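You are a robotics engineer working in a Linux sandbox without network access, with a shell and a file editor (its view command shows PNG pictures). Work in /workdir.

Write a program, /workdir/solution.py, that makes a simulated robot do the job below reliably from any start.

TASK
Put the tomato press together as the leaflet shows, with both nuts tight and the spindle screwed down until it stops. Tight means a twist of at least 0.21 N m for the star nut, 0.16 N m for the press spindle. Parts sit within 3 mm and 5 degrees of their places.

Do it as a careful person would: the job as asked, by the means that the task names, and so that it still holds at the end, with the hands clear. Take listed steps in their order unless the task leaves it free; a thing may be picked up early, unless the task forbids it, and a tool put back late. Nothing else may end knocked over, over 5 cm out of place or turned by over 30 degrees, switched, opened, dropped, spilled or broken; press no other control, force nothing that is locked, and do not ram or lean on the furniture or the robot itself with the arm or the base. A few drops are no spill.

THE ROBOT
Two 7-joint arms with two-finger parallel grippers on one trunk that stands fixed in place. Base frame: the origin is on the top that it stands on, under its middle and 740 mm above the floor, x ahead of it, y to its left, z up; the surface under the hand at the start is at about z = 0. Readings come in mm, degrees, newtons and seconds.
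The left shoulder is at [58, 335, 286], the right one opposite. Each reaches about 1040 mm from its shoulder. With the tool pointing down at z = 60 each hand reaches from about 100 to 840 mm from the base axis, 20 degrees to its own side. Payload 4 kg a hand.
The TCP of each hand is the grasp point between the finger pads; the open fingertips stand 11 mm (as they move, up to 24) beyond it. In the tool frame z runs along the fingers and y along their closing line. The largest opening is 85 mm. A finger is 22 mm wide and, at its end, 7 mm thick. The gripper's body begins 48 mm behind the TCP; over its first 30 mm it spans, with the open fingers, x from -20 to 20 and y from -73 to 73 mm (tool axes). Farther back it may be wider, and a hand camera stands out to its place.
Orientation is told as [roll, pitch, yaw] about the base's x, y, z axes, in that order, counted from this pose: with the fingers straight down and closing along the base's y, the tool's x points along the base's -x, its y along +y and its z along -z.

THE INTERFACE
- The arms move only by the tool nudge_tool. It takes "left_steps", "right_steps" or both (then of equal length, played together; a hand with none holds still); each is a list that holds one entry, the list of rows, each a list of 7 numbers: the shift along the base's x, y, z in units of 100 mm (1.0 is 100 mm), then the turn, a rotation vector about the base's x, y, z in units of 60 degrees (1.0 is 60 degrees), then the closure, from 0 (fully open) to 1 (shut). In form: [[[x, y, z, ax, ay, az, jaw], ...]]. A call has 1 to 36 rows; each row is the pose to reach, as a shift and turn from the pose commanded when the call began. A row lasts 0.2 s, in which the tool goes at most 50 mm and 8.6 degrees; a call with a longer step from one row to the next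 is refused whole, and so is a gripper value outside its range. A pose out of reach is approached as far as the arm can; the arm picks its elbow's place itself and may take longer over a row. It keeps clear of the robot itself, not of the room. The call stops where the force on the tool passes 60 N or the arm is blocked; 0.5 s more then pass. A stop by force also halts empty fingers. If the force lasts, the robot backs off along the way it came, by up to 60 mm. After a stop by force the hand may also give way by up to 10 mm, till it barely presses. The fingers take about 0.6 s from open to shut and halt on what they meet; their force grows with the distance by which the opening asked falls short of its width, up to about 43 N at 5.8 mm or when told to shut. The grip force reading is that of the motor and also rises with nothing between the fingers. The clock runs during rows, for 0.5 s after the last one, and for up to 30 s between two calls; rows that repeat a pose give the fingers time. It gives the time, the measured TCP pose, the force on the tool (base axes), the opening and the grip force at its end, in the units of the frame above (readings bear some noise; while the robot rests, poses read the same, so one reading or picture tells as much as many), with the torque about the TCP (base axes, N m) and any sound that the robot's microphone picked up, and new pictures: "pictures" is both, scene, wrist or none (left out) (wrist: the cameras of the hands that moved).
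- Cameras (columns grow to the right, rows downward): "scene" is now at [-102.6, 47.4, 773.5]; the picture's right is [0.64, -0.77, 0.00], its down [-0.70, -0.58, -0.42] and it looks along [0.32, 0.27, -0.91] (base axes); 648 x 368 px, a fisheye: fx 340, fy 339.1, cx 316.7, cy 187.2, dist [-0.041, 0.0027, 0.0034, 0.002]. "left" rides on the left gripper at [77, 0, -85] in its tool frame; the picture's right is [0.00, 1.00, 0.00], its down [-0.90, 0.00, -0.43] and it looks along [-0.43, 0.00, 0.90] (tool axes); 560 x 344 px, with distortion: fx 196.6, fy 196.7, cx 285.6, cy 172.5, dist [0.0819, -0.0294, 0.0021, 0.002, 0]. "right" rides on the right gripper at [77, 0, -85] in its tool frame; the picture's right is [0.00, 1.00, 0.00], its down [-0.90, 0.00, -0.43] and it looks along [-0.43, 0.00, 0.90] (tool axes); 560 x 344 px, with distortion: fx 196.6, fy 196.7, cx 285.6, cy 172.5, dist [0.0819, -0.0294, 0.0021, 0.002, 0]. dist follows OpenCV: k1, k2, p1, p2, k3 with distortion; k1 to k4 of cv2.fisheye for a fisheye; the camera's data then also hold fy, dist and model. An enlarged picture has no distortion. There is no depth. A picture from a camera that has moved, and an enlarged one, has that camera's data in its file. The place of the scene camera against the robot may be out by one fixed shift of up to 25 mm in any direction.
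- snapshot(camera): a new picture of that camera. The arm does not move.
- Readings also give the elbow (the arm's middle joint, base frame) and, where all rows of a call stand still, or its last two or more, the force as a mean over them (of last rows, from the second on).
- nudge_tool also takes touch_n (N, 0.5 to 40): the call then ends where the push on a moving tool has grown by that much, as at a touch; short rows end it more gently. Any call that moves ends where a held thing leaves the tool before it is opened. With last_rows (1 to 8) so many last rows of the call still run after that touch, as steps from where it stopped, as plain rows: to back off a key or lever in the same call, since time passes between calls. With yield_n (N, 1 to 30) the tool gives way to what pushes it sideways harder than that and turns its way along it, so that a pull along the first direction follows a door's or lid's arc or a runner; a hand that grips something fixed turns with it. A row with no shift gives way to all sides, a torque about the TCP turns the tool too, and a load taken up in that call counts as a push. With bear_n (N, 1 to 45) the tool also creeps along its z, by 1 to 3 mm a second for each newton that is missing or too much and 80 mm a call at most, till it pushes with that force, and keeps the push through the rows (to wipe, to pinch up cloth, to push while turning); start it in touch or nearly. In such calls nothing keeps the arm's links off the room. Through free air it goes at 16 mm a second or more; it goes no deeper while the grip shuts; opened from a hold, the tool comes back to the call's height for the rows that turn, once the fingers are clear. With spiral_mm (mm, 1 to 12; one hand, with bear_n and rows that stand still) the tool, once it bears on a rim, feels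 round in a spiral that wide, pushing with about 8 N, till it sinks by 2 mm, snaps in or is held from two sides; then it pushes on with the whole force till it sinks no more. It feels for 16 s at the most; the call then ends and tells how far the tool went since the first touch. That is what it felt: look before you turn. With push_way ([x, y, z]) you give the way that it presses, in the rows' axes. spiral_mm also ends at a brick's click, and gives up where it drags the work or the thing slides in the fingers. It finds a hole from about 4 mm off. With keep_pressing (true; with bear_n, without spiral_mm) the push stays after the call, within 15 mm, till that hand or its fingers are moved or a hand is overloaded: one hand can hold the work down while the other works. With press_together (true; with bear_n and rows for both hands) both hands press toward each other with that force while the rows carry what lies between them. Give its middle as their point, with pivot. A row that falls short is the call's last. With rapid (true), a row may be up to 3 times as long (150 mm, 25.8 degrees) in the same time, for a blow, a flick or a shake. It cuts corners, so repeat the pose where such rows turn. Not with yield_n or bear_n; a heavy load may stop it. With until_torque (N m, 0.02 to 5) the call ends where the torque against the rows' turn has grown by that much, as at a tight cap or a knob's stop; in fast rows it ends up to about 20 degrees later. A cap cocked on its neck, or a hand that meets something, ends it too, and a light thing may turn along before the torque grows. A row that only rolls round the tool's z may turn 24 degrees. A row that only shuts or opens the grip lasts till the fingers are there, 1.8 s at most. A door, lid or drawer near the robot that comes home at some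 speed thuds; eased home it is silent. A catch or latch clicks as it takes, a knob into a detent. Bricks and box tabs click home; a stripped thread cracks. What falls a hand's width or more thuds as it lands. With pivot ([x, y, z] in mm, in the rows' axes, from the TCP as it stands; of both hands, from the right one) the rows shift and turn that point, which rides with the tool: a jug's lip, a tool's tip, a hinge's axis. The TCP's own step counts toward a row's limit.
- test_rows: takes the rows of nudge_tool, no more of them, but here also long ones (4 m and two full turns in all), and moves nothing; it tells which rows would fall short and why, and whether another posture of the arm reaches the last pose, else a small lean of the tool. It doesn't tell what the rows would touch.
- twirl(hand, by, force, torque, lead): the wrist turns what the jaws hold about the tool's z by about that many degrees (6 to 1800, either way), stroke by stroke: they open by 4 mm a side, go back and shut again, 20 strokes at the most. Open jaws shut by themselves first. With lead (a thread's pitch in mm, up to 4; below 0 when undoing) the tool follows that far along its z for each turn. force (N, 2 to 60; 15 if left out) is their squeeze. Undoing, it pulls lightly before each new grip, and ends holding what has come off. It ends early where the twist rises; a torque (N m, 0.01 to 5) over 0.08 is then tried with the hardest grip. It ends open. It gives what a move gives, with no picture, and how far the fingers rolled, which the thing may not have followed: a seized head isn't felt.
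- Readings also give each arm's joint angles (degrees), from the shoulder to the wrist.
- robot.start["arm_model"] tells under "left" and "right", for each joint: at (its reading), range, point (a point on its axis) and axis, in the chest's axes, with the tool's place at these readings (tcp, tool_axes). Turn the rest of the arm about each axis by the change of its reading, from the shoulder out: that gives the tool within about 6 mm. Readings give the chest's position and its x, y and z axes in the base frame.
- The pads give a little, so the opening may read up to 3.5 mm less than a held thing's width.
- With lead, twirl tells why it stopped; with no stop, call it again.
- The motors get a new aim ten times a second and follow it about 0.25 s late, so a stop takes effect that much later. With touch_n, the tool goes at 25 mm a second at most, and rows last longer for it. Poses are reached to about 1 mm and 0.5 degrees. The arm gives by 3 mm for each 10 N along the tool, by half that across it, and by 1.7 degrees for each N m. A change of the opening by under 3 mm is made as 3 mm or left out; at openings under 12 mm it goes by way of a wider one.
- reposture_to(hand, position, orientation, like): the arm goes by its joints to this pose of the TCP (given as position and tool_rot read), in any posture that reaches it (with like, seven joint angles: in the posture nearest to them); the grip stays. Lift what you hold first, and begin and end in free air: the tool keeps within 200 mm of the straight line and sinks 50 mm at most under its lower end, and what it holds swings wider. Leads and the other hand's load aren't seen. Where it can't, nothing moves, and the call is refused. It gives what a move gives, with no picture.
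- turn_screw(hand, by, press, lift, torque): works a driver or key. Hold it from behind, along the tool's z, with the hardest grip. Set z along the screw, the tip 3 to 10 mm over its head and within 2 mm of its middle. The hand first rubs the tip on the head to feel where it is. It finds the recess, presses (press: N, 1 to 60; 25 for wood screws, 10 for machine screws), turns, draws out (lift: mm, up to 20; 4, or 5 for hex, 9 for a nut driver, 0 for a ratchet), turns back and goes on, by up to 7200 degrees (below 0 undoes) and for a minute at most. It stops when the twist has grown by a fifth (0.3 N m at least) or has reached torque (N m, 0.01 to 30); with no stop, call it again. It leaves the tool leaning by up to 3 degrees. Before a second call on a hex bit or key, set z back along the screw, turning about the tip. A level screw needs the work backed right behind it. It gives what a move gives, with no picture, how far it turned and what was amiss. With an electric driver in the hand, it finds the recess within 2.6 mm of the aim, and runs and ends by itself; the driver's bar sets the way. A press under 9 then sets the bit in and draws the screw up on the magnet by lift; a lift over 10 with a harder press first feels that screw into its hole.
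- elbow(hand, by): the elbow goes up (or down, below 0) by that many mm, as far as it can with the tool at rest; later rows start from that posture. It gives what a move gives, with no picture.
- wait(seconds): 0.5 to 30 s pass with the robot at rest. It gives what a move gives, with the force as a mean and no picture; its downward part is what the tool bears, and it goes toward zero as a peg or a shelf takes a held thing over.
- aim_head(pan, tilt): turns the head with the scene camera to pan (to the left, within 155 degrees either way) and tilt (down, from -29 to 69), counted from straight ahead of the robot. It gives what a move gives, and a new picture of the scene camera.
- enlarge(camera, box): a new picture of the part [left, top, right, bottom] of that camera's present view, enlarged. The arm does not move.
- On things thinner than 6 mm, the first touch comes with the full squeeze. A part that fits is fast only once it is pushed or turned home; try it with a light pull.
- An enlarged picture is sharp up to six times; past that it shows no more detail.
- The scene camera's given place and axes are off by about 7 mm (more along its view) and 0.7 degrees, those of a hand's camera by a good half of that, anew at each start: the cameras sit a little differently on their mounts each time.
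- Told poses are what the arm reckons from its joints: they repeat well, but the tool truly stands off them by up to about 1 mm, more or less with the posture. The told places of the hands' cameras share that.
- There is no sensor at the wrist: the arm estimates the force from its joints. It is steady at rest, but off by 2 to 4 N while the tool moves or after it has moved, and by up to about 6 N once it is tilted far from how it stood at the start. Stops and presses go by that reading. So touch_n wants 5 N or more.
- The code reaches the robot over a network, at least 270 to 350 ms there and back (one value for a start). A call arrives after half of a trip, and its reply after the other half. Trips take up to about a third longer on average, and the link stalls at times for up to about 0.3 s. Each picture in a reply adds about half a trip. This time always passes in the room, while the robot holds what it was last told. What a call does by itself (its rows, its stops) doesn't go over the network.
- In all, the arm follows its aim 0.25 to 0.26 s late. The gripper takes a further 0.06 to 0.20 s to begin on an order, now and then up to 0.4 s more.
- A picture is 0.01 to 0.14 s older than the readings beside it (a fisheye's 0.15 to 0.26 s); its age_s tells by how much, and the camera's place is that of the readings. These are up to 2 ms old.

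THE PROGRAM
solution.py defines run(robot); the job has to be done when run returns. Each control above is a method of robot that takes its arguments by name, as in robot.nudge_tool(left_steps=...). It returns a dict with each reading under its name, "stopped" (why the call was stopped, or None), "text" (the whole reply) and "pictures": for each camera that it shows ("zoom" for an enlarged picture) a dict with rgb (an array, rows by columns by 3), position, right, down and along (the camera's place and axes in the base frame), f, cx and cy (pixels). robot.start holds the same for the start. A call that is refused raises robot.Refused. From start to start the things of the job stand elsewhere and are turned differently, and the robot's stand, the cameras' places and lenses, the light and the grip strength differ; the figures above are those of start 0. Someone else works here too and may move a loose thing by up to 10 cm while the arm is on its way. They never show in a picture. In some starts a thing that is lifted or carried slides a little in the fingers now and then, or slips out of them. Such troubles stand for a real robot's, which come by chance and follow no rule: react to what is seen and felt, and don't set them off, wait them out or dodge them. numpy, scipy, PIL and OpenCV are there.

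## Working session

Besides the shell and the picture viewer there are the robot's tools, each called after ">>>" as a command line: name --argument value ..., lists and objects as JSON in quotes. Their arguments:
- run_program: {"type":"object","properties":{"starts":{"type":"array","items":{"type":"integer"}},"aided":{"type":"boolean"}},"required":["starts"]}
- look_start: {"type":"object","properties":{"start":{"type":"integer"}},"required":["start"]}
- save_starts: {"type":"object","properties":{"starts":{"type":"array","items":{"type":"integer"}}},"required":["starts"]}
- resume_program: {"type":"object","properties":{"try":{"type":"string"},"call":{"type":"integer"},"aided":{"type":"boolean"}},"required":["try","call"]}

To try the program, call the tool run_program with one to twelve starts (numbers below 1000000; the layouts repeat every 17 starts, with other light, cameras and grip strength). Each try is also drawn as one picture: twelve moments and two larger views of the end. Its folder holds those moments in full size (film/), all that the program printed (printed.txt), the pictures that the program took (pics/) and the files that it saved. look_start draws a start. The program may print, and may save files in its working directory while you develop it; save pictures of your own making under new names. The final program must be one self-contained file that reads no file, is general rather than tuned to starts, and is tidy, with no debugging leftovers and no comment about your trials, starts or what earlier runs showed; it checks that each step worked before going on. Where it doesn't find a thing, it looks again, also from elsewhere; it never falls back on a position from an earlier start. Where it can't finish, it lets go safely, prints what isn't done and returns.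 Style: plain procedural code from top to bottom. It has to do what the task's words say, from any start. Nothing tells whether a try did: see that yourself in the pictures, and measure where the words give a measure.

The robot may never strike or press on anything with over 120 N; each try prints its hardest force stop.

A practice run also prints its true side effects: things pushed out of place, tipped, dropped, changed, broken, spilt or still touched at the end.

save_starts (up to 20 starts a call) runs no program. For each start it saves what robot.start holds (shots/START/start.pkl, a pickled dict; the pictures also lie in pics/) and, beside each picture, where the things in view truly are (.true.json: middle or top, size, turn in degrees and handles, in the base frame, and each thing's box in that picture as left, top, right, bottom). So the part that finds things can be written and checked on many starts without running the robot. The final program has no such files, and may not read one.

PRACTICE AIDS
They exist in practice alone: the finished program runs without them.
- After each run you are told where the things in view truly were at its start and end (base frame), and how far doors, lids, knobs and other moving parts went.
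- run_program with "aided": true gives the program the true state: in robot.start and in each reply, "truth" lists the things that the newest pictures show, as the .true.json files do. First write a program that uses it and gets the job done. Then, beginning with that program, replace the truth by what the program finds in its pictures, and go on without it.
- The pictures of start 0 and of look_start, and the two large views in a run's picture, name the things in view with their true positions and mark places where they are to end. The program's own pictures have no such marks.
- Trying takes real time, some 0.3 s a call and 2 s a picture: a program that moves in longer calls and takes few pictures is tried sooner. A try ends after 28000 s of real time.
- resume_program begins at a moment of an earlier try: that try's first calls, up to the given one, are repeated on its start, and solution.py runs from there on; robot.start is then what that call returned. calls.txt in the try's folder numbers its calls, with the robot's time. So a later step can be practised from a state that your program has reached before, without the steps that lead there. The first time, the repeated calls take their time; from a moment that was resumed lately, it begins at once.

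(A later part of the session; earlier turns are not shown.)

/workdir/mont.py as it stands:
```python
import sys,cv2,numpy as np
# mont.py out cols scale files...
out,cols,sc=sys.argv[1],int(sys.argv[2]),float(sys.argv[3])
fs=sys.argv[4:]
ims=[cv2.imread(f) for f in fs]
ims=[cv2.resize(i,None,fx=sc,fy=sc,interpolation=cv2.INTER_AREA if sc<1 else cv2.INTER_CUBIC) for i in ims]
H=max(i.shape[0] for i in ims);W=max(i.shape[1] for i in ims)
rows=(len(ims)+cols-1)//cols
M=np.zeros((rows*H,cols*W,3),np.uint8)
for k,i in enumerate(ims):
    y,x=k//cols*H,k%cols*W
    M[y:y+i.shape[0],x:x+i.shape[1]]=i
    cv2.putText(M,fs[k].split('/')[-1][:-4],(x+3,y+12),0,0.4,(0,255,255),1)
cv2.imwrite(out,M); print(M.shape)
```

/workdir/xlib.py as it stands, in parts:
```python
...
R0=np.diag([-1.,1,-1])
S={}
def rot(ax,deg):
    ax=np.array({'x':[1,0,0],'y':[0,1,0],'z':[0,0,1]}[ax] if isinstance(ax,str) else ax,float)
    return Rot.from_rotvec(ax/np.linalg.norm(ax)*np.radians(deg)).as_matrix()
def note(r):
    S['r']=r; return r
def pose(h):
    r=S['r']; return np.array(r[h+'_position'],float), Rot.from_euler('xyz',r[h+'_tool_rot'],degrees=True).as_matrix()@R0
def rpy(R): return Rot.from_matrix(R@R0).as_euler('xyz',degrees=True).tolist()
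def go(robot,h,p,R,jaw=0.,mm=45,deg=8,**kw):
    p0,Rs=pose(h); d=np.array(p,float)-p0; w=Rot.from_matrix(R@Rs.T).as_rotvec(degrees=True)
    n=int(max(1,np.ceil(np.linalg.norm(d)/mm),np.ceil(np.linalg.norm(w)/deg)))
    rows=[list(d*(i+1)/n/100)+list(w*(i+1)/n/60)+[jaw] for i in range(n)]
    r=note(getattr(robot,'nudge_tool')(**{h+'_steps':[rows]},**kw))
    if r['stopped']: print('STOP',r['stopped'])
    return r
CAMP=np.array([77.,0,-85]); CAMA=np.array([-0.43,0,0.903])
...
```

View /workdir/pics/a.png

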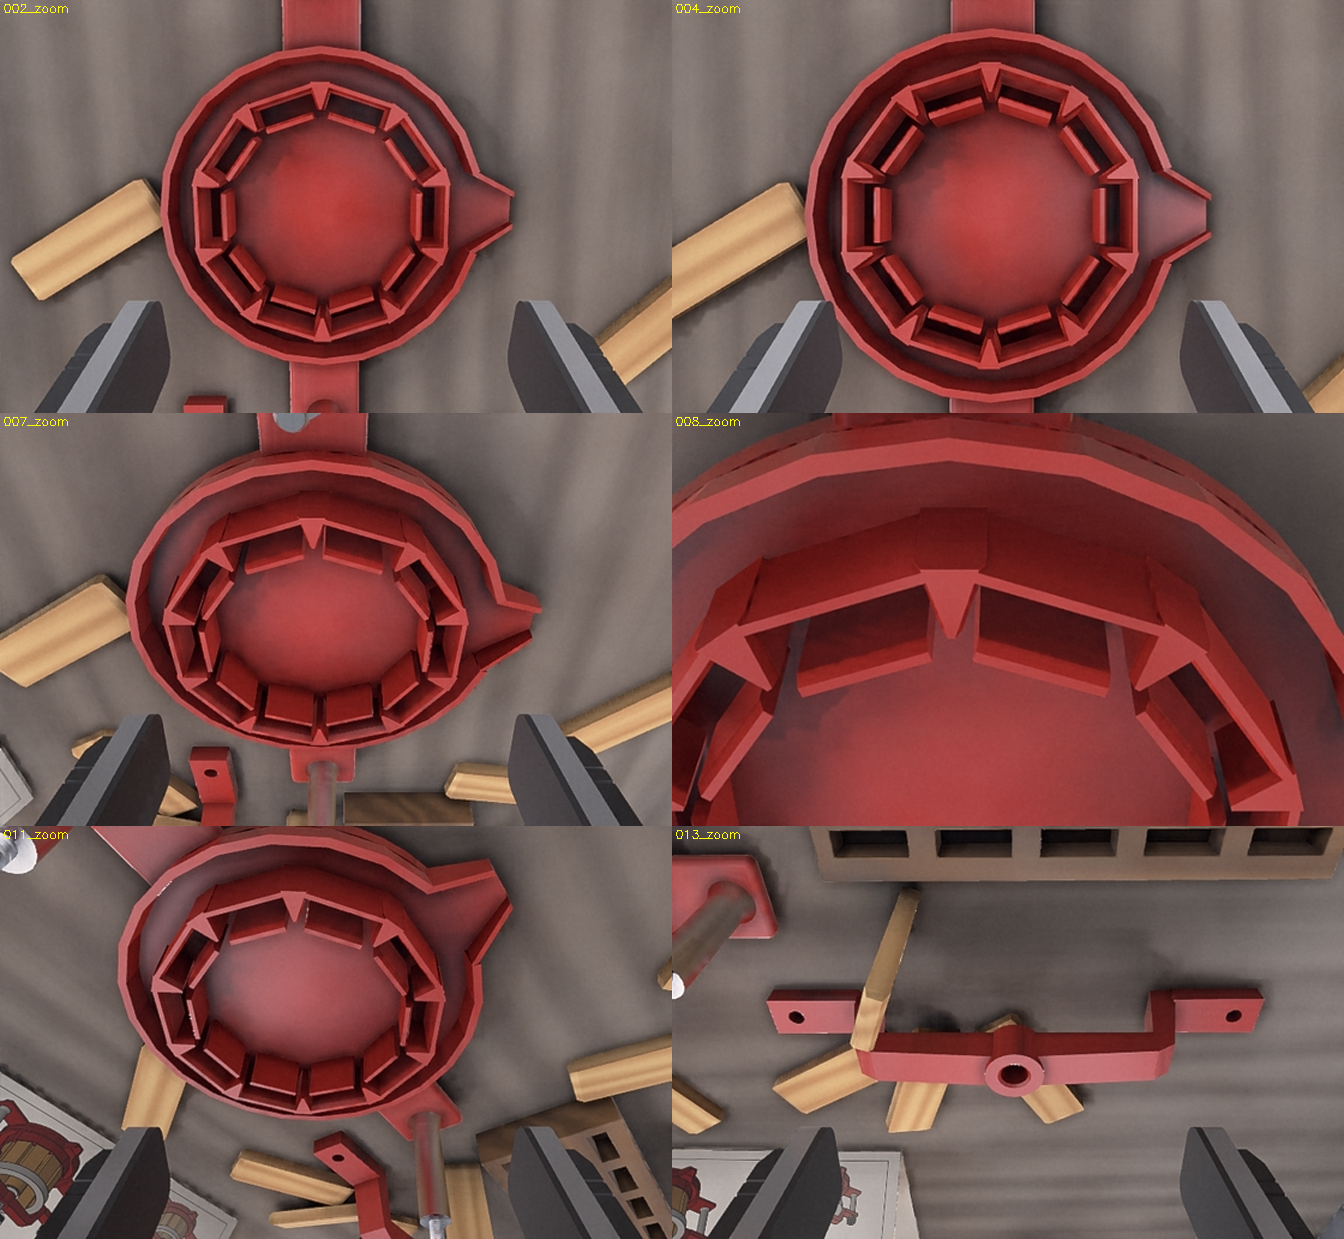

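View /workdir/pics/b.png

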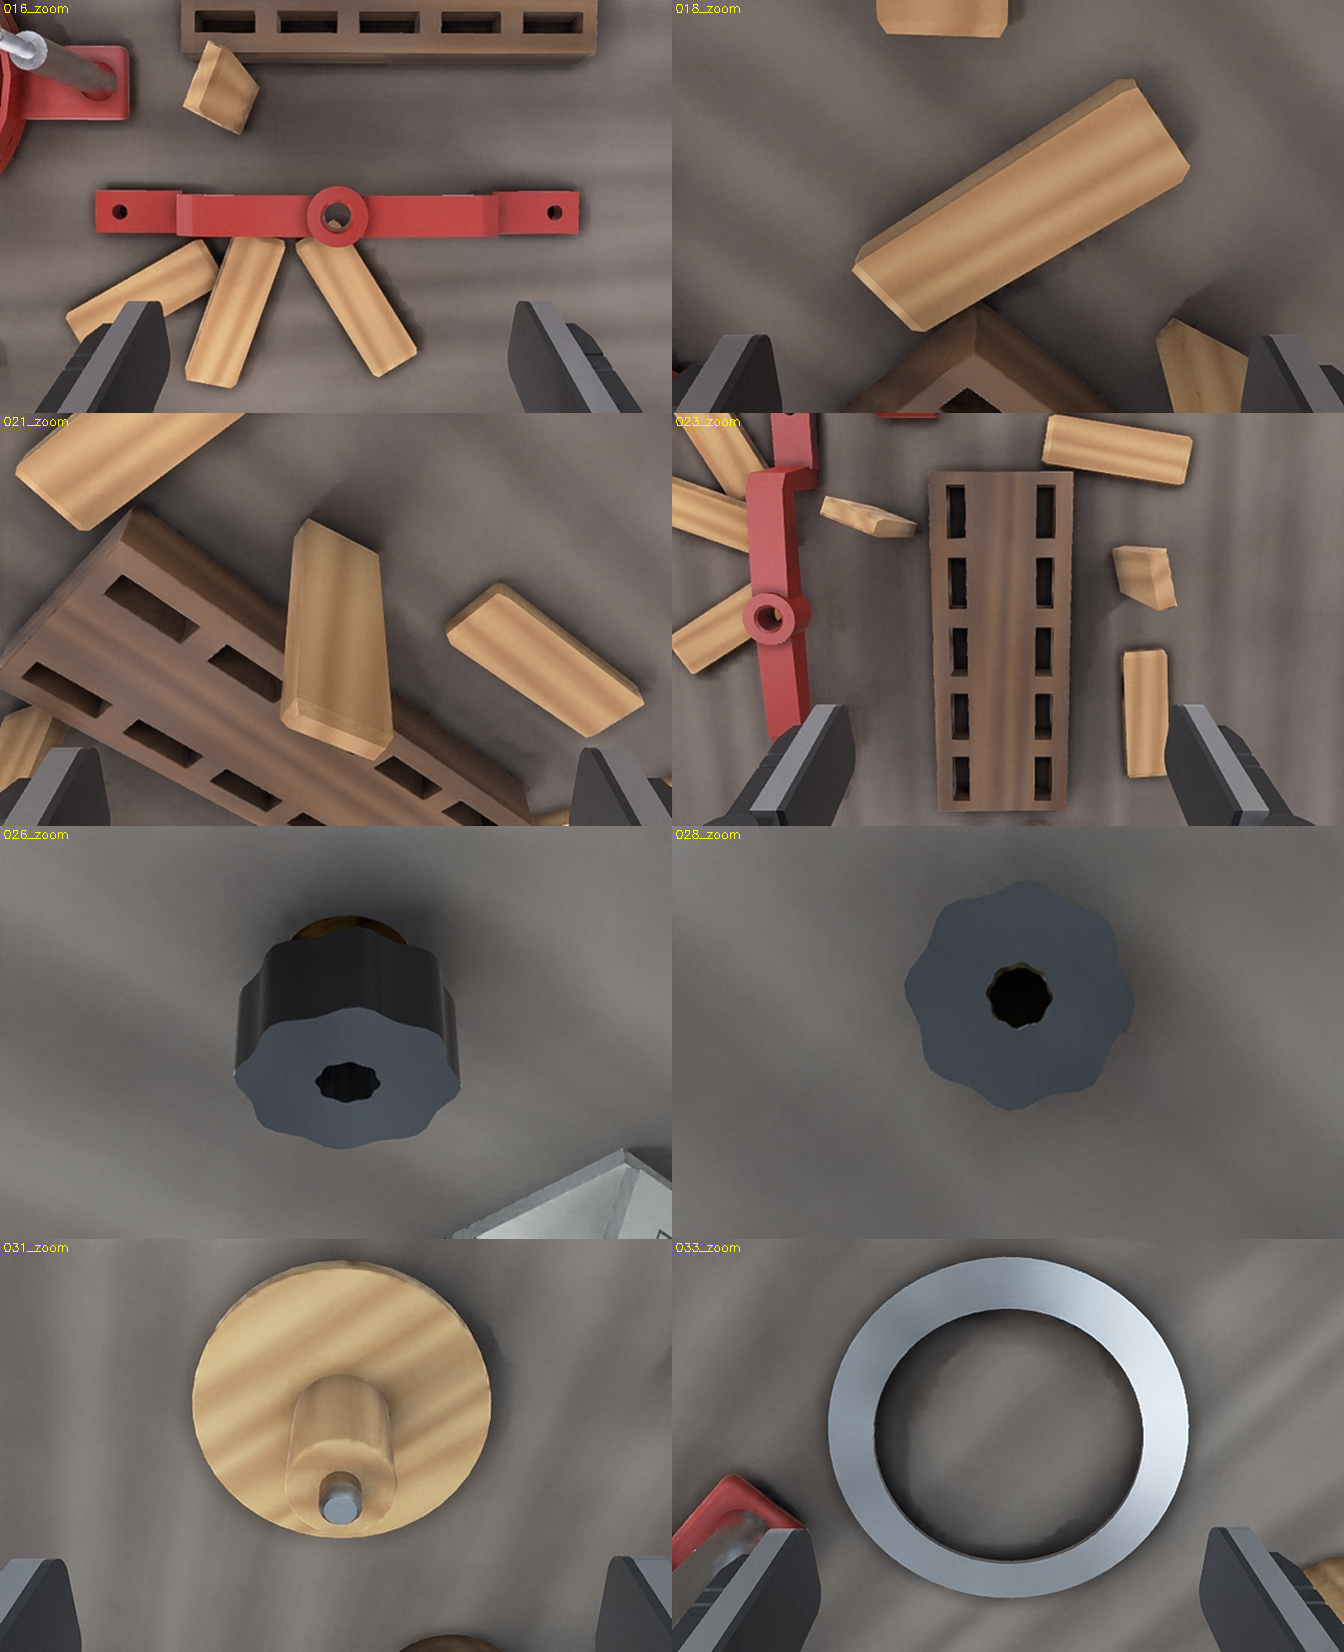

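```bash
cd /workdir; cat xlib.py > solution.py; cat >> solution.py <<'E'
def run(robot):
    t0=time.time()
    note(robot.start)
    for pan,tilt in ((90,40),(20,40),(-50,50),(160,55)):
        r=robot.aim_head(pan=pan,tilt=tilt)
    print(time.time()-t0)
    r=robot.enlarge(camera='left',box=[0,0,560,344]); print({k:(v if k!='rgb' else v.shape) for k,v in r['pictures']['zoom'].items()})
    r=robot.enlarge(camera='left',box=[113,0,457,344]); print({k:(v if k!='rgb' else v.shape) for k,v in r['pictures']['zoom'].items()})
    try:
        r=robot.enlarge(camera='left',box=[0,-100,560,460]); print({k:(v if k!='rgb' else v.shape) for k,v in r['pictures']['zoom'].items()})
    except robot.Refused as e: print(e)
    # gripper shapes: left hand seen by right camera
    go(robot,'right',[330,-120,330],rot('z',90)@rot('y',25.47-90)@R0)
    for yaw,jaw in ((0,0),(90,0),(90,.55),(90,1.)):
        go(robot,'left',[330,220,260],rot('z',yaw)@R0,jaw=jaw)
        r=robot.wait(seconds=1); print(jaw,r['left_finger_gap'],r['left_gripper_force'],r['left_position'],r['left_tool_rot'],r['left_joint angles'])
        robot.enlarge(camera='right',box=[165,50,405,290])
    print(time.time()-t0)
E
```

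```text
(no output)
```

>>> run_program --starts '[11]'

```text
start 11: the program ran to its end; ended at 39 s after 20 calls; force stops 0; side effects: none; picture: runs/005_start11/film.png
truly, at the start (base frame, mm): press base middle [266.0, 490.0, 56.0], turned -90.0 degrees; basket stave middle [0.0, 706.0, 5.0], turned -164.0 degrees; basket stave middle [421.0, 824.0, 10.0], turned -134.0 degrees; basket stave middle [438.0, 880.0, 5.0], turned 85.0 degrees; basket stave middle [391.0, 974.0, 5.0], turned -72.0 degrees; basket stave middle [422.0, 561.0, 5.0], turned 57.0 degrees; basket stave middle [313.0, 892.0, 12.0], turned 117.0 degrees; basket stave middle [410.0, 751.0, 5.0], turned 54.0 degrees; basket stave middle [207.0, 1046.0, 5.0], turned -92.0 degrees; basket stave middle [65.0, 487.0, 5.0], turned 138.0 degrees; basket stave middle [42.0, 905.0, 5.0], turned -66.0 degrees; pressing plate middle [218.0, 26.0, 34.0], turned -20.0 degrees; thrust block middle [382.0, 30.0, 23.0], turned -48.0 degrees; basket hoop middle [200.0, 226.0, 8.0], turned -84.0 degrees; press yoke middle [355.0, 770.0, 32.0], turned -90.0 degrees; star nut middle [326.0, 248.0, 11.0], turned 7.0 degrees
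truly, at the end (base frame, mm): press base middle [266.0, 490.0, 56.0], turned -90.0 degrees; basket stave middle [0.0, 706.0, 5.0], turned -164.0 degrees; basket stave middle [421.0, 824.0, 10.0], turned -134.0 degrees; basket stave middle [438.0, 880.0, 5.0], turned 85.0 degrees; basket stave middle [391.0, 974.0, 5.0], turned -72.0 degrees; basket stave middle [422.0, 561.0, 5.0], turned 57.0 degrees; basket stave middle [313.0, 892.0, 12.0], turned 117.0 degrees; basket stave middle [410.0, 751.0, 5.0], turned 54.0 degrees; basket stave middle [207.0, 1046.0, 5.0], turned -92.0 degrees; basket stave middle [65.0, 487.0, 5.0], turned 138.0 degrees; basket stave middle [42.0, 905.0, 5.0], turned -66.0 degrees; pressing plate middle [218.0, 26.0, 34.0], turned -20.0 degrees; thrust block middle [382.0, 30.0, 23.0], turned -48.0 degrees; basket hoop middle [200.0, 226.0, 8.0], turned -84.0 degrees; press yoke middle [355.0, 770.0, 32.0], turned -90.0 degrees; star nut middle [326.0, 248.0, 11.0], turned 7.0 degrees
27.962093353271484
{'position': array([ -7.7, 805.5, 384. ]), 'right': array([ 7.e-04,  1.e+00, -7.e-04]), 'down': array([ 9.031e-01, -3.000e-04,  4.294e-01]), 'along': array([ 4.294e-01, -9.000e-04, -9.031e-01]), 'f': 188.7, 'cx': 296.4, 'cy': 176.6, 'age_s': 0.026, 'rgb': (344, 560, 3)}
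{'position': array([ -7.7, 805.5, 384. ]), 'right': array([ 8.e-04,  1.e+00, -7.e-04]), 'down': array([ 9.031e-01, -4.000e-04,  4.294e-01]), 'along': array([ 4.294e-01, -9.000e-04, -9.031e-01]), 'f': 205.0, 'cx': 281.2, 'cy': 173.0, 'age_s': 0.045, 'rgb': (344, 560, 3)}
-100 is not a number from 0 to 344
0 85.3 0.0 [329.7, 220.2, 259.6] [0.0, 0.0, 0.0] [-85.8, -19.6, -85.3, 113.2, -20.9, 69.7, -171.7]
0 85.3 0.2 [329.5, 220.5, 260.4] [-0.4, -0.1, 61.9] [-113.6, -69.5, -45.1, 114.0, -48.9, 117.4, -175.4]
0.55 38.9 0.1 [328.5, 221.4, 260.1] [-0.4, -0.2, 61.9] [-113.6, -69.4, -45.1, 114.1, -48.8, 117.2, -175.2]
1.0 0.0 22.5 [329.1, 222.2, 260.2] [-0.4, -0.2, 62.4] [-113.8, -69.5, -45.1, 114.1, -48.8, 117.3, -175.5]
103.40892887115479
```

```bash
cd /workdir; cd runs/005_start11/pics; ls *.png;  f=(*scene.png); python3 /workdir/mont.py /workdir/pics/a.png 2 1 ${f[@]:1:4}; f=(*zoom.png);python3 /workdir/mont.py /workdir/pics/b.png 2 1 ${f[@]: -4}
```

```text
000_left.png
000_right.png
000_scene.png
001_scene.png
002_scene.png
003_scene.png
004_scene.png
005_zoom.png
006_zoom.png
012_zoom.png
016_zoom.png
019_zoom.png
023_zoom.png
(736, 1296, 3)
(688, 1120, 3)
```

View /workdir/pics/a.png

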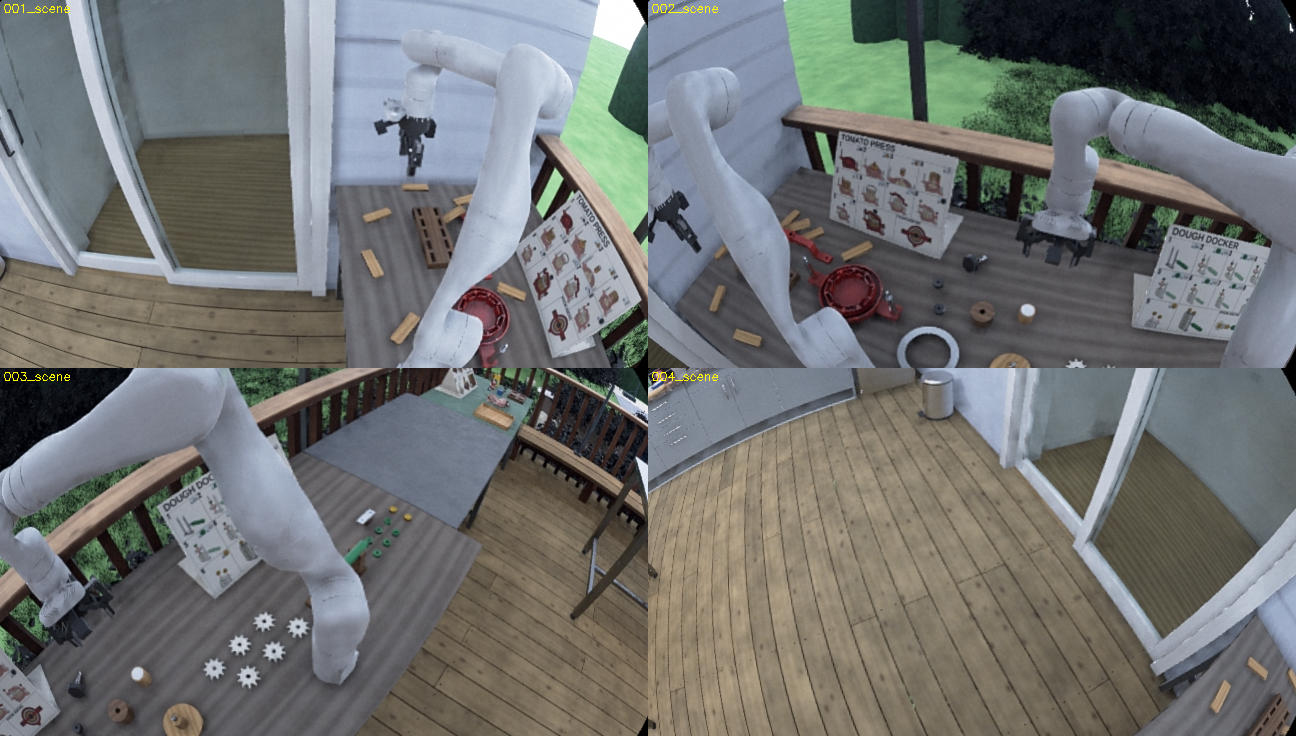

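View /workdir/pics/b.png

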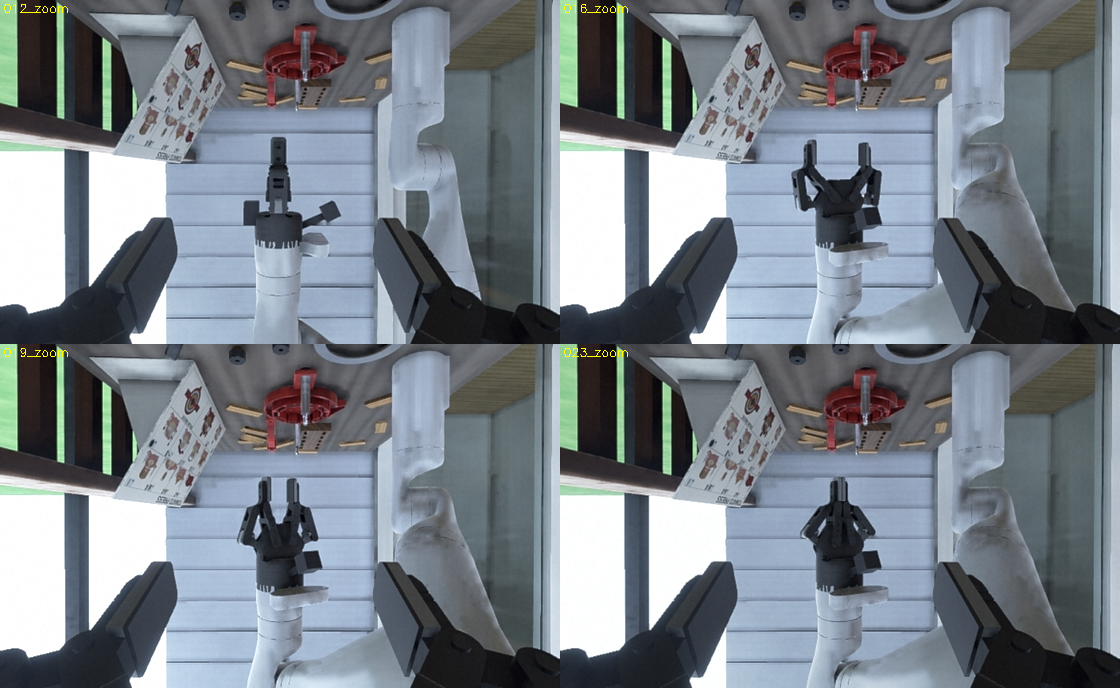

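```bash
cd /workdir; cat runs/005_start11/calls.txt; stat -c '%y %n' runs/005_start11/pics/*.png runs/005_start11/*.* runs/005_start11/film/00*; stat -c '%y %n' runs/004_start16/pics/*.png | sed -n '1p;4,6p;$p'; nproc; uptime
```

```text
1 1.9 s aim_head
2 4.2 s aim_head
3 6.6 s aim_head
4 10.5 s aim_head
5 11.0 s enlarge
6 11.5 s enlarge
7 18.9 s nudge_tool
8 23.7 s nudge_tool
9 25.5 s wait
10 25.8 s enlarge
11 28.6 s nudge_tool
12 30.5 s wait
13 30.9 s enlarge
14 32.5 s nudge_tool
15 34.4 s wait
16 34.8 s enlarge
17 36.5 s nudge_tool
18 38.4 s wait
19 38.7 s enlarge
1970-01-01 00:00:00.000000000 +0000 runs/005_start11/pics/000_left.png
1970-01-01 00:00:00.000000000 +0000 runs/005_start11/pics/000_right.png
1970-01-01 00:00:00.000000000 +0000 runs/005_start11/pics/000_scene.png
1970-01-01 00:00:00.000000000 +0000 runs/005_start11/pics/001_scene.png
1970-01-01 00:00:00.000000000 +0000 runs/005_start11/pics/002_scene.png
1970-01-01 00:00:00.000000000 +0000 runs/005_start11/pics/003_scene.png
1970-01-01 00:00:00.000000000 +0000 runs/005_start11/pics/004_scene.png
1970-01-01 00:00:00.000000000 +0000 runs/005_start11/pics/005_zoom.png
1970-01-01 00:00:00.000000000 +0000 runs/005_start11/pics/006_zoom.png
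1970-01-01 00:00:00.000000000 +0000 runs/005_start11/pics/012_zoom.png
1970-01-01 00:00:00.000000000 +0000 runs/005_start11/pics/016_zoom.png
1970-01-01 00:00:00.000000000 +0000 runs/005_start11/pics/019_zoom.png
1970-01-01 00:00:00.000000000 +0000 runs/005_start11/pics/023_zoom.png
1970-01-01 00:00:00.000000000 +0000 runs/005_start11/calls.txt
1970-01-01 00:00:00.000000000 +0000 runs/005_start11/film.png
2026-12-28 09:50:00.845311150 +0000 runs/005_start11/printed.txt
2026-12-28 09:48:16.312910847 +0000 runs/005_start11/solution.py
1970-01-01 00:00:00.000000000 +0000 runs/005_start11/film/00_0s.png
1970-01-01 00:00:00.000000000 +0000 runs/004_start16/pics/000_left.png
1970-01-01 00:00:00.000000000 +0000 runs/004_start16/pics/002_zoom.png
1970-01-01 00:00:00.000000000 +0000 runs/004_start16/pics/004_zoom.png
1970-01-01 00:00:00.000000000 +0000 runs/004_start16/pics/007_zoom.png
1970-01-01 00:00:00.000000000 +0000 runs/004_start16/pics/033_zoom.png
2
 09:50:30 up 14 min,  0 users,  load average: 0.04, 0.02, 0.00
```

```bash
cd /workdir; cat >> xlib.py <<'E'
def axis_rot(a,ang):
    K=np.array([[0,-a[2],a[1]],[a[2],0,-a[0]],[-a[1],a[0],0]])
    s,c=np.sin(ang)[...,None,None],np.cos(ang)[...,None,None]
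    return np.eye(3)+s*K+(1-c)*(K@K)
def fk(h,q):
    m=S['arm'][h]; q=np.atleast_2d(q); n=len(q)
    R=np.tile(np.eye(3),(n,1,1)); t=np.tile(np.array([0,0,285.8]),(n,1))
    P=[];A=[]
    for j in range(7):
        a=np.array(m['axis'][j]);a/=np.linalg.norm(a);p=np.array(m['point'][j])
        P.append(R@p+t);A.append(R@a)
        Rj=axis_rot(a,np.radians(q[:,j]-m['at'][j]))
        t=t+np.einsum('nij,nj->ni',R,p-Rj@p);R=R@Rj
    return R@np.array(m['tcp'])+t,R@np.array(m['tool_axes']).T,np.stack(P,1),np.stack(A,1)
def ik(h,p,R,q,it=60):
    q=np.array(np.atleast_2d(q),float); lim=np.array(S['arm'][h]['range'])
    for i in range(it):
        x,Rx,P,A=fk(h,q)
        e=np.hstack([(p-x)/300,Rot.from_matrix(R@Rx.transpose(0,2,1)).as_rotvec()])
        J=np.concatenate([np.cross(A,x[:,None]-P)/300,A],2).transpose(0,2,1)
        d=np.einsum('nji,nj->ni',J,np.linalg.solve(J@J.transpose(0,2,1)+1e-3*np.eye(6),e[...,None])[...,0])
        d*=np.minimum(1,0.4/np.abs(d).max(1,keepdims=True).clip(1e-9))
        q=np.clip(q+np.degrees(d),lim[:,0]+3,lim[:,1]-3)
    return q,np.linalg.norm(e,axis=1)*300
E
cat > t1.py <<'E'
from xlib import *
np.set_printoptions(precision=1,suppress=True,linewidth=150)
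for s in (11,16,0):
    d=pickle.load(open(f'shots/{s}/start.pkl','rb'));S['arm']=d['arm_model']
    for q in ([-85.8, -19.6, -85.3, 113.2, -20.9, 69.7, -171.7],[48.4, 40.3, 85.5, 107.3, -40.7, 89.2, -175.4],[0,0,0,0,0,0,0],[0,30,0,90,0,60,0]):
        x,R,P,A=fk('left',q);print(x,np.array(rpy(R[0])))
    print(fk('left',[0]*7)[2:],fk('right',[0]*7)[2:]) if s==0 else 0
    x,R,P,A=fk('right',[0,30,0,90,0,60,0]);print(x,np.array(rpy(R[0])))
E
python3 t1.py
```

```text
[[330.3 220.3 259.8]] [-0.  -0.1  0. ]
[[392.7 299.8 213.3]] [ 0.2 15.2 44.9]
[[  59.9  328.7 1330.4]] [180.   0.  -0.]
[[542.6 328.7 183.6]] [  -0.   -0. -180.]
[[ 542.6 -328.6  183.6]] [  0.  -0. 180.]
[[330.5 220.2 259.7]] [-0.  -0.1  0. ]
[[392.7 299.9 213.3]] [ 0.2 15.2 44.9]
[[  59.9  328.7 1330.5]] [180.  -0.  -0.]
[[542.6 328.6 183.5]] [  0.   0. 180.]
[[ 542.6 -328.7  183.5]] [  -0.   -0. -180.]
[[330.5 220.2 259.7]] [-0.  -0.1  0. ]
[[392.7 299.8 213.3]] [ 0.2 15.2 44.9]
[[  60.1  328.5 1330.4]] [-180.   -0.    0.]
[[542.6 328.6 183.5]] [ -0.   0. 180.]
(array([[[  60. ,  330. ,  157.5],
        [  60. ,  335.4,  285.8],
        [  60. ,  341.7,  496.2],
        [  60. ,  335.4,  706.6],
        [  60. ,  328.9,  914.9],
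        [  60.1,  328.8, 1020.9],
        [  60.1,  328.6, 1188.3]]]), array([[[ 0.,  0., -1.],
        [-0.,  1.,  0.],
        [ 0., -0.,  1.],
        [-0.,  1.,  0.],
        [ 0., -0.,  1.],
        [-0.,  1.,  0.],
        [-0., -0.,  1.]]])) (array([[[  60. , -330. ,  157.5],
        [  60. , -335.4,  285.8],
        [  59.9, -341.8,  496.2],
        [  60. , -335.4,  706.6],
        [  60. , -328.9,  915.1],
        [  60. , -328.9, 1021. ],
        [  60. , -328.6, 1188.4]]]), array([[[ 0.,  0.,  1.],
        [-0.,  1.,  0.],
        [-0.,  0., -1.],
        [ 0.,  1., -0.],
        [-0., -0., -1.],
        [ 0.,  1.,  0.],
        [ 0.,  0., -1.]]]))
[[ 542.7 -328.6  183.5]] [  0.   0. 180.]
```

```bash
cd /workdir; cat >> xlib.py <<'E'
def seeds(h,p):
    s=1 if h=='left' else -1
    az=np.degrees(np.arctan2(p[1]-330*s,p[0]-60))
    return np.array([[-s*az,30,0,90,0,60,q7] for q7 in (-120,0,120)])
def repost(robot,h,p,R,like=None):
    if like is None:
        q,e=ik(h,np.array(p,float),R,seeds(h,p)); c=e*10+np.abs(q[:,2])+np.abs(q[:,4]); like=q[c.argmin()]
    t0=time.time(); tt=S['r']['t']
    try: r=note(robot.reposture_to(hand=h,position=[float(v) for v in p],orientation=rpy(R),like=[float(v) for v in like]))
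    except robot.Refused as e: print('REFUSED',e); return
    print('repost',h,np.round(like).tolist(),'->',r[h+'_joint angles'],np.round(pose(h)[0]-p,1),r[h+'_tool_rot'],'sim',round(r['t']-tt,1),'real',round(time.time()-t0,1),r['stopped'])
def look(robot,h,target,dist,yaw,tilt):
    R=rot('z',yaw)@rot('y',25.47-tilt)@R0
    repost(robot,h,np.array(target,float)-dist*(R@CAMA)-R@CAMP,R)
E
cat xlib.py > solution.py; cat >> solution.py <<'E'
def run(robot):
    print('wall',time.time()%10000)
    note(robot.start); S['arm']=robot.start['arm_model']
    def T(name,f):
        t0=time.time(); r=f(); print(name,round(time.time()-t0,2),r.get('t')); return r
    note(T('wait5',lambda:robot.wait(seconds=5)))
    T('test',lambda:robot.test_rows(left_steps=[[[0,0,1,0,0,0,0]]]))
    T('zoom',lambda:robot.enlarge(camera='left',box=[140,86,420,258]))
    T('zoom',lambda:robot.enlarge(camera='left',box=[140,86,420,258]))
    T('snap',lambda:robot.snapshot(camera='left'))
    T('zoomscene',lambda:robot.enlarge(camera='scene',box=[140,86,420,258]))
    repost(robot,'right',[330,-130,290],rot('z',90)@rot('y',25.47-90)@R0)
    repost(robot,'left',[330,100,260],R0)
    robot.enlarge(camera='right',box=[135,80,435,264])
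    repost(robot,'left',[330,100,260],rot('z',90)@R0)
    for jaw in (0,.55,1.):
        T('jaw',lambda:go(robot,'left',[330,100,260],rot('z',90)@R0,jaw=jaw))
        robot.enlarge(camera='right',box=[135,80,435,264])
    print('wall',time.time()%10000)
E
```

```text
(no output)
```

>>> run_program --starts '[11,12,5,8]'

```text
start 11: the program ran to its end; ended at 41 s after 16 calls; force stops 0; side effects: none; picture: runs/006_start11/film.png
truly, at the start (base frame, mm): press base middle [266.0, 490.0, 56.0], turned -90.0 degrees; basket stave middle [0.0, 706.0, 5.0], turned -164.0 degrees; basket stave middle [421.0, 824.0, 10.0], turned -134.0 degrees; basket stave middle [438.0, 880.0, 5.0], turned 85.0 degrees; basket stave middle [391.0, 974.0, 5.0], turned -72.0 degrees; basket stave middle [422.0, 561.0, 5.0], turned 57.0 degrees; basket stave middle [313.0, 892.0, 12.0], turned 117.0 degrees; basket stave middle [410.0, 751.0, 5.0], turned 54.0 degrees; basket stave middle [207.0, 1046.0, 5.0], turned -92.0 degrees; basket stave middle [65.0, 487.0, 5.0], turned 138.0 degrees; basket stave middle [42.0, 905.0, 5.0], turned -66.0 degrees; pressing plate middle [218.0, 26.0, 34.0], turned -20.0 degrees; thrust block middle [382.0, 30.0, 23.0], turned -48.0 degrees; basket hoop middle [200.0, 226.0, 8.0], turned -84.0 degrees; press yoke middle [355.0, 770.0, 32.0], turned -90.0 degrees; star nut middle [326.0, 248.0, 11.0], turned 7.0 degrees
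truly, at the end (base frame, mm): press base middle [266.0, 490.0, 56.0], turned -90.0 degrees; basket stave middle [0.0, 706.0, 5.0], turned -164.0 degrees; basket stave middle [421.0, 824.0, 10.0], turned -134.0 degrees; basket stave middle [438.0, 880.0, 5.0], turned 85.0 degrees; basket stave middle [391.0, 974.0, 5.0], turned -72.0 degrees; basket stave middle [422.0, 561.0, 5.0], turned 57.0 degrees; basket stave middle [313.0, 892.0, 12.0], turned 117.0 degrees; basket stave middle [410.0, 751.0, 5.0], turned 54.0 degrees; basket stave middle [207.0, 1046.0, 5.0], turned -92.0 degrees; basket stave middle [65.0, 487.0, 5.0], turned 138.0 degrees; basket stave middle [42.0, 905.0, 5.0], turned -66.0 degrees; pressing plate middle [218.0, 26.0, 34.0], turned -20.0 degrees; thrust block middle [382.0, 30.0, 23.0], turned -48.0 degrees; basket hoop middle [200.0, 226.0, 8.0], turned -84.0 degrees; press yoke middle [355.0, 770.0, 32.0], turned -90.0 degrees; star nut middle [326.0, 248.0, 11.0], turned 7.0 degrees
wall 1503.112688779831
wait5 9.79 5.7
test 1.69 None
zoom 1.47 None
zoom 1.9 None
snap 1.9 None
zoomscene 2.37 None
repost right [-22.0, 16.0, -6.0, 132.0, -62.0, 75.0, -32.0] -> [-19.7, 16.2, -3.7, 132.2, -62.6, 75.7, -31.6] [ 0.5  0.3 -0.3] [-0.2, -64.6, 90.1] sim 11.7 real 17.6 None
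repost left [36.0, 10.0, -5.0, 105.0, 1.0, 65.0, 139.0] -> [32.3, 9.9, -9.4, 104.9, 1.8, 65.4, 137.5] [-0.1 -0.8  0.4] [0.1, 0.0, 0.1] sim 11.7 real 24.6 None
repost left [30.0, 10.0, -12.0, 105.0, 2.0, 65.0, 47.0] -> [29.1, 10.1, -13.3, 104.8, 2.7, 65.4, 46.8] [ 0.3  0.2 -0.3] [-0.1, -0.2, 89.9] sim 6.3 real 10.7 None
jaw 2.77 36.4
jaw 3.19 38.4
jaw 3.59 40.5
wall 1592.796005487442

start 12: the program ran to its end; ended at 41 s after 16 calls; force stops 0; side effects: none; picture: runs/006_start12/film.png
truly, at the start (base frame, mm): press base middle [266.0, 590.0, 56.0], turned -90.0 degrees; basket stave middle [396.0, 845.0, 5.0], turned 18.0 degrees; basket stave middle [77.0, 875.0, 5.0], turned 70.0 degrees; basket stave middle [252.0, 1087.0, 5.0], turned -80.0 degrees; basket stave middle [102.0, 657.0, 5.0], turned -68.0 degrees; basket stave middle [361.0, 1004.0, 17.0], turned -90.0 degrees; basket stave middle [139.0, 998.0, 5.0], turned -174.0 degrees; basket stave middle [307.0, 827.0, 5.0], turned -1.0 degrees; basket stave middle [60.0, 764.0, 5.0], turned 110.0 degrees; basket stave middle [576.0, 794.0, 5.0], turned -105.0 degrees; basket stave middle [100.0, 814.0, 5.0], turned -94.0 degrees; pressing plate middle [202.0, 92.0, 34.0], turned 91.0 degrees; thrust block middle [356.0, 162.0, 23.0], turned -51.0 degrees; basket hoop middle [224.0, 330.0, 8.0], turned -92.0 degrees; press yoke middle [355.0, 870.0, 32.0], turned -90.0 degrees; star nut middle [52.0, 445.0, 11.0], turned 84.0 degrees
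truly, at the end (base frame, mm): press base middle [266.0, 590.0, 56.0], turned -90.0 degrees; basket stave middle [396.0, 845.0, 5.0], turned 18.0 degrees; basket stave middle [77.0, 875.0, 5.0], turned 70.0 degrees; basket stave middle [252.0, 1087.0, 5.0], turned -80.0 degrees; basket stave middle [102.0, 657.0, 5.0], turned -68.0 degrees; basket stave middle [361.0, 1004.0, 17.0], turned -90.0 degrees; basket stave middle [139.0, 998.0, 5.0], turned -174.0 degrees; basket stave middle [307.0, 827.0, 5.0], turned -1.0 degrees; basket stave middle [60.0, 764.0, 5.0], turned 110.0 degrees; basket stave middle [576.0, 794.0, 5.0], turned -105.0 degrees; basket stave middle [100.0, 814.0, 5.0], turned -94.0 degrees; pressing plate middle [202.0, 92.0, 34.0], turned 91.0 degrees; thrust block middle [356.0, 162.0, 23.0], turned -51.0 degrees; basket hoop middle [224.0, 330.0, 8.0], turned -92.0 degrees; press yoke middle [355.0, 870.0, 32.0], turned -90.0 degrees; star nut middle [52.0, 445.0, 11.0], turned 84.0 degrees
wall 1503.1565012931824
wait5 9.09 5.7
test 1.55 None
zoom 1.47 None
zoom 1.93 None
snap 1.66 None
zoomscene 2.24 None
repost right [-22.0, 16.0, -6.0, 132.0, -62.0, 75.0, -32.0] -> [-21.2, 16.4, -5.6, 132.1, -62.4, 75.2, -31.6] [ 0.3  0.2 -0.3] [-0.4, -64.7, 90.5] sim 11.2 real 16.1 None
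repost left [36.0, 10.0, -5.0, 105.0, 1.0, 65.0, 139.0] -> [33.4, 9.9, -8.1, 104.8, 1.6, 65.5, 138.1] [ 0.2 -0.1 -0.2] [0.2, 0.1, -0.1] sim 12.4 real 24.0 None
repost left [30.0, 10.0, -12.0, 105.0, 2.0, 65.0, 47.0] -> [30.5, 10.2, -11.4, 104.7, 2.2, 65.5, 47.5] [ 0.3 -0.1 -0.5] [0.2, -0.2, 89.8] sim 6.0 real 10.5 None
jaw 2.73 36.3
jaw 3.37 38.2
jaw 3.78 40.1
wall 1588.642326116562

start 5: the program ran to its end; ended at 41 s after 16 calls; force stops 0; side effects: none; picture: runs/006_start5/film.png
truly, at the start (base frame, mm): press base middle [266.0, 540.0, 56.0], turned -90.0 degrees; basket stave middle [300.0, 782.0, 5.0], turned -152.0 degrees; basket stave middle [349.0, 1041.0, 5.0], turned 174.0 degrees; basket stave middle [81.0, 638.0, 5.0], turned 91.0 degrees; basket stave middle [431.0, 761.0, 5.0], turned 90.0 degrees; basket stave middle [84.0, 496.0, 5.0], turned -124.0 degrees; basket stave middle [40.0, 806.0, 5.0], turned 5.0 degrees; basket stave middle [76.0, 978.0, 5.0], turned -150.0 degrees; basket stave middle [517.0, 853.0, 5.0], turned 43.0 degrees; basket stave middle [421.0, 609.0, 5.0], turned 152.0 degrees; basket stave middle [423.0, 504.0, 5.0], turned 6.0 degrees; pressing plate middle [169.0, 80.0, 34.0], turned -170.0 degrees; thrust block middle [519.0, 206.0, 23.0], turned -10.0 degrees; basket hoop middle [240.0, 280.0, 8.0], turned -90.0 degrees; press yoke middle [355.0, 820.0, 32.0], turned -90.0 degrees; star nut middle [360.0, 76.0, 11.0], turned 136.0 degrees
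truly, at the end (base frame, mm): press base middle [266.0, 540.0, 56.0], turned -90.0 degrees; basket stave middle [300.0, 782.0, 5.0], turned -152.0 degrees; basket stave middle [349.0, 1041.0, 5.0], turned 174.0 degrees; basket stave middle [81.0, 638.0, 5.0], turned 91.0 degrees; basket stave middle [431.0, 761.0, 5.0], turned 90.0 degrees; basket stave middle [84.0, 496.0, 5.0], turned -124.0 degrees; basket stave middle [40.0, 806.0, 5.0], turned 5.0 degrees; basket stave middle [76.0, 978.0, 5.0], turned -150.0 degrees; basket stave middle [517.0, 853.0, 5.0], turned 43.0 degrees; basket stave middle [421.0, 609.0, 5.0], turned 152.0 degrees; basket stave middle [423.0, 504.0, 5.0], turned 6.0 degrees; pressing plate middle [169.0, 80.0, 34.0], turned -170.0 degrees; thrust block middle [519.0, 206.0, 23.0], turned -10.0 degrees; basket hoop middle [240.0, 280.0, 8.0], turned -90.0 degrees; press yoke middle [355.0, 820.0, 32.0], turned -90.0 degrees; star nut middle [360.0, 76.0, 11.0], turned 136.0 degrees
wall 1503.1125066280365
wait5 10.83 5.8
test 1.63 None
zoom 1.42 None
zoom 1.73 None
snap 1.75 None
zoomscene 2.49 None
repost right [-22.0, 16.0, -6.0, 132.0, -62.0, 75.0, -32.0] -> [-20.0, 16.0, -4.1, 132.3, -62.5, 75.4, -31.6] [ 0.  -0.1 -0.3] [-0.5, -64.4, 90.5] sim 11.4 real 18.1 None
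repost left [36.0, 10.0, -5.0, 105.0, 1.0, 65.0, 139.0] -> [32.7, 9.9, -8.8, 104.9, 1.7, 65.5, 137.8] [0.1 0.2 0.1] [0.2, 0.1, 0.0] sim 12.3 real 21.9 None
repost left [30.0, 10.0, -12.0, 105.0, 2.0, 65.0, 47.0] -> [29.7, 10.1, -12.3, 104.8, 2.4, 65.6, 47.1] [0.1 0.2 0.3] [0.1, -0.1, 90.1] sim 6.2 real 10.9 None
jaw 3.11 36.7
jaw 3.55 38.7
jaw 3.56 40.7
wall 1591.4173066616058

start 8: the program ran to its end; ended at 41 s after 16 calls; force stops 0; side effects: none; picture: runs/006_start8/film.png
truly, at the start (base frame, mm): press base middle [266.0, 490.0, 56.0], turned -90.0 degrees; basket stave middle [156.0, 1006.0, 5.0], turned 124.0 degrees; basket stave middle [310.0, 771.0, 5.0], turned 170.0 degrees; basket stave middle [87.0, 593.0, 5.0], turned 36.0 degrees; basket stave middle [457.0, 649.0, 50.0], turned 104.0 degrees; basket stave middle [405.0, 605.0, 5.0], turned 175.0 degrees; basket stave middle [132.0, 917.0, 5.0], turned 5.0 degrees; basket stave middle [129.0, 736.0, 5.0], turned 169.0 degrees; basket stave middle [317.0, 740.0, 15.0], turned 23.0 degrees; basket stave middle [413.0, 511.0, 50.0], turned 168.0 degrees; basket stave middle [101.0, 465.0, 5.0], turned -135.0 degrees; pressing plate middle [242.0, 10.0, 34.0], turned -155.0 degrees; thrust block middle [523.0, 144.0, 23.0], turned 40.0 degrees; basket hoop middle [214.0, 205.0, 8.0], turned -86.0 degrees; press yoke middle [410.0, 833.0, 32.0], turned 87.0 degrees; star nut middle [384.0, 274.0, 11.0], turned 177.0 degrees
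truly, at the end (base frame, mm): press base middle [266.0, 490.0, 56.0], turned -90.0 degrees; basket stave middle [156.0, 1006.0, 5.0], turned 124.0 degrees; basket stave middle [310.0, 771.0, 5.0], turned 170.0 degrees; basket stave middle [87.0, 593.0, 5.0], turned 36.0 degrees; basket stave middle [457.0, 649.0, 50.0], turned 104.0 degrees; basket stave middle [405.0, 605.0, 5.0], turned 175.0 degrees; basket stave middle [132.0, 917.0, 5.0], turned 5.0 degrees; basket stave middle [129.0, 736.0, 5.0], turned 169.0 degrees; basket stave middle [317.0, 740.0, 15.0], turned 23.0 degrees; basket stave middle [413.0, 511.0, 50.0], turned 168.0 degrees; basket stave middle [101.0, 465.0, 5.0], turned -135.0 degrees; pressing plate middle [242.0, 10.0, 34.0], turned -155.0 degrees; thrust block middle [523.0, 144.0, 23.0], turned 40.0 degrees; basket hoop middle [214.0, 205.0, 8.0], turned -86.0 degrees; press yoke middle [410.0, 833.0, 32.0], turned 87.0 degrees; star nut middle [384.0, 274.0, 11.0], turned 177.0 degrees
wall 1503.1092836856842
wait5 8.93 5.7
test 1.74 None
zoom 1.4 None
zoom 1.59 None
snap 1.58 None
zoomscene 2.39 None
repost right [-22.0, 16.0, -6.0, 132.0, -62.0, 75.0, -32.0] -> [-21.0, 16.4, -5.3, 131.9, -62.3, 75.5, -31.9] [0.6 0.  0.4] [-0.1, -64.7, 90.3] sim 11.3 real 15.7 None
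repost left [36.0, 10.0, -5.0, 105.0, 1.0, 65.0, 139.0] -> [31.6, 9.8, -10.3, 105.2, 2.1, 65.0, 137.3] [-0.1 -0.4 -0.4] [0.0, -0.3, 0.1] sim 12.5 real 21.7 None
repost left [30.0, 10.0, -12.0, 105.0, 2.0, 65.0, 47.0] -> [29.7, 10.1, -12.4, 104.7, 2.5, 65.5, 47.2] [0.1 0.2 0.7] [0.0, -0.1, 89.9] sim 6.0 real 11.8 None
jaw 2.89 36.5
jaw 3.43 38.6
jaw 2.67 40.1
wall 1585.984905719757
```

```bash
cd /workdir; grep wall runs/00[6-9]*/printed.txt
```

```text
runs/006_start11/printed.txt:wall 1503.112688779831
runs/006_start11/printed.txt:wall 1592.796005487442
runs/006_start12/printed.txt:wall 1503.1565012931824
runs/006_start12/printed.txt:wall 1588.642326116562
runs/006_start5/printed.txt:wall 1503.1125066280365
runs/006_start5/printed.txt:wall 1591.4173066616058
runs/006_start8/printed.txt:wall 1503.1092836856842
runs/006_start8/printed.txt:wall 1585.984905719757
```

```bash
cd /workdir
cd runs/006_start11/pics; f=(*zoom.png); ls ${f[@]: -4}; cat > /workdir/t2.py <<'E'
import sys,json,cv2,numpy as np
def load(f):
    c=json.load(open(f[:-4]+'.json')); c={k:np.array(v) if isinstance(v,list) else v for k,v in c.items()}; c['im']=cv2.imread(f); return c
def plane_img(c,o,u,v,ur,vr,s):
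    U,V=np.meshgrid(np.arange(ur[0],ur[1],1/s),np.arange(vr[0],vr[1],1/s))
    P=np.array(o)+U[...,None]*np.array(u)+V[...,None]*np.array(v)-c['position']
    z=P@c['along']
    im=cv2.remap(c['im'],(c['cx']-.5+c['f']*(P@c['right'])/z).astype('f'),(c['cy']-.5+c['f']*(P@c['down'])/z).astype('f'),cv2.INTER_CUBIC)
    im=(255*(im/255.)**.6).astype('u1')
    g=im.copy()
    for x in range(-400,400,20):
        X=int((x-ur[0])*s);Y=int((x-vr[0])*s)
        cv2.line(g,(X,0),(X,5000),(0,255,255),1);cv2.line(g,(0,Y),(5000,Y),(0,255,255),1)
    im=cv2.addWeighted(im,.7,g,.3,0)
    for x in range(-400,400,20):
        X=int((x-ur[0])*s);Y=int((x-vr[0])*s)
        cv2.putText(im,str(x),(X-8,10),0,.33,(0,0,255));cv2.putText(im,str(x),(0,Y+3),0,.33,(0,0,255))
    return im
if __name__=='__main__':
    ims=[plane_img(load(f),[330,100,260],[-1,0,0],[0,0,1],(-100,110),(-40,190),3) for f in sys.argv[1:]]
    cv2.imwrite('/workdir/pics/a.png',np.vstack([np.hstack(ims[:2]),np.hstack(ims[2:])]))
E
python3 /workdir/t2.py ${f[@]: -4}
```

```text
012_zoom.png
016_zoom.png
018_zoom.png
021_zoom.png
```

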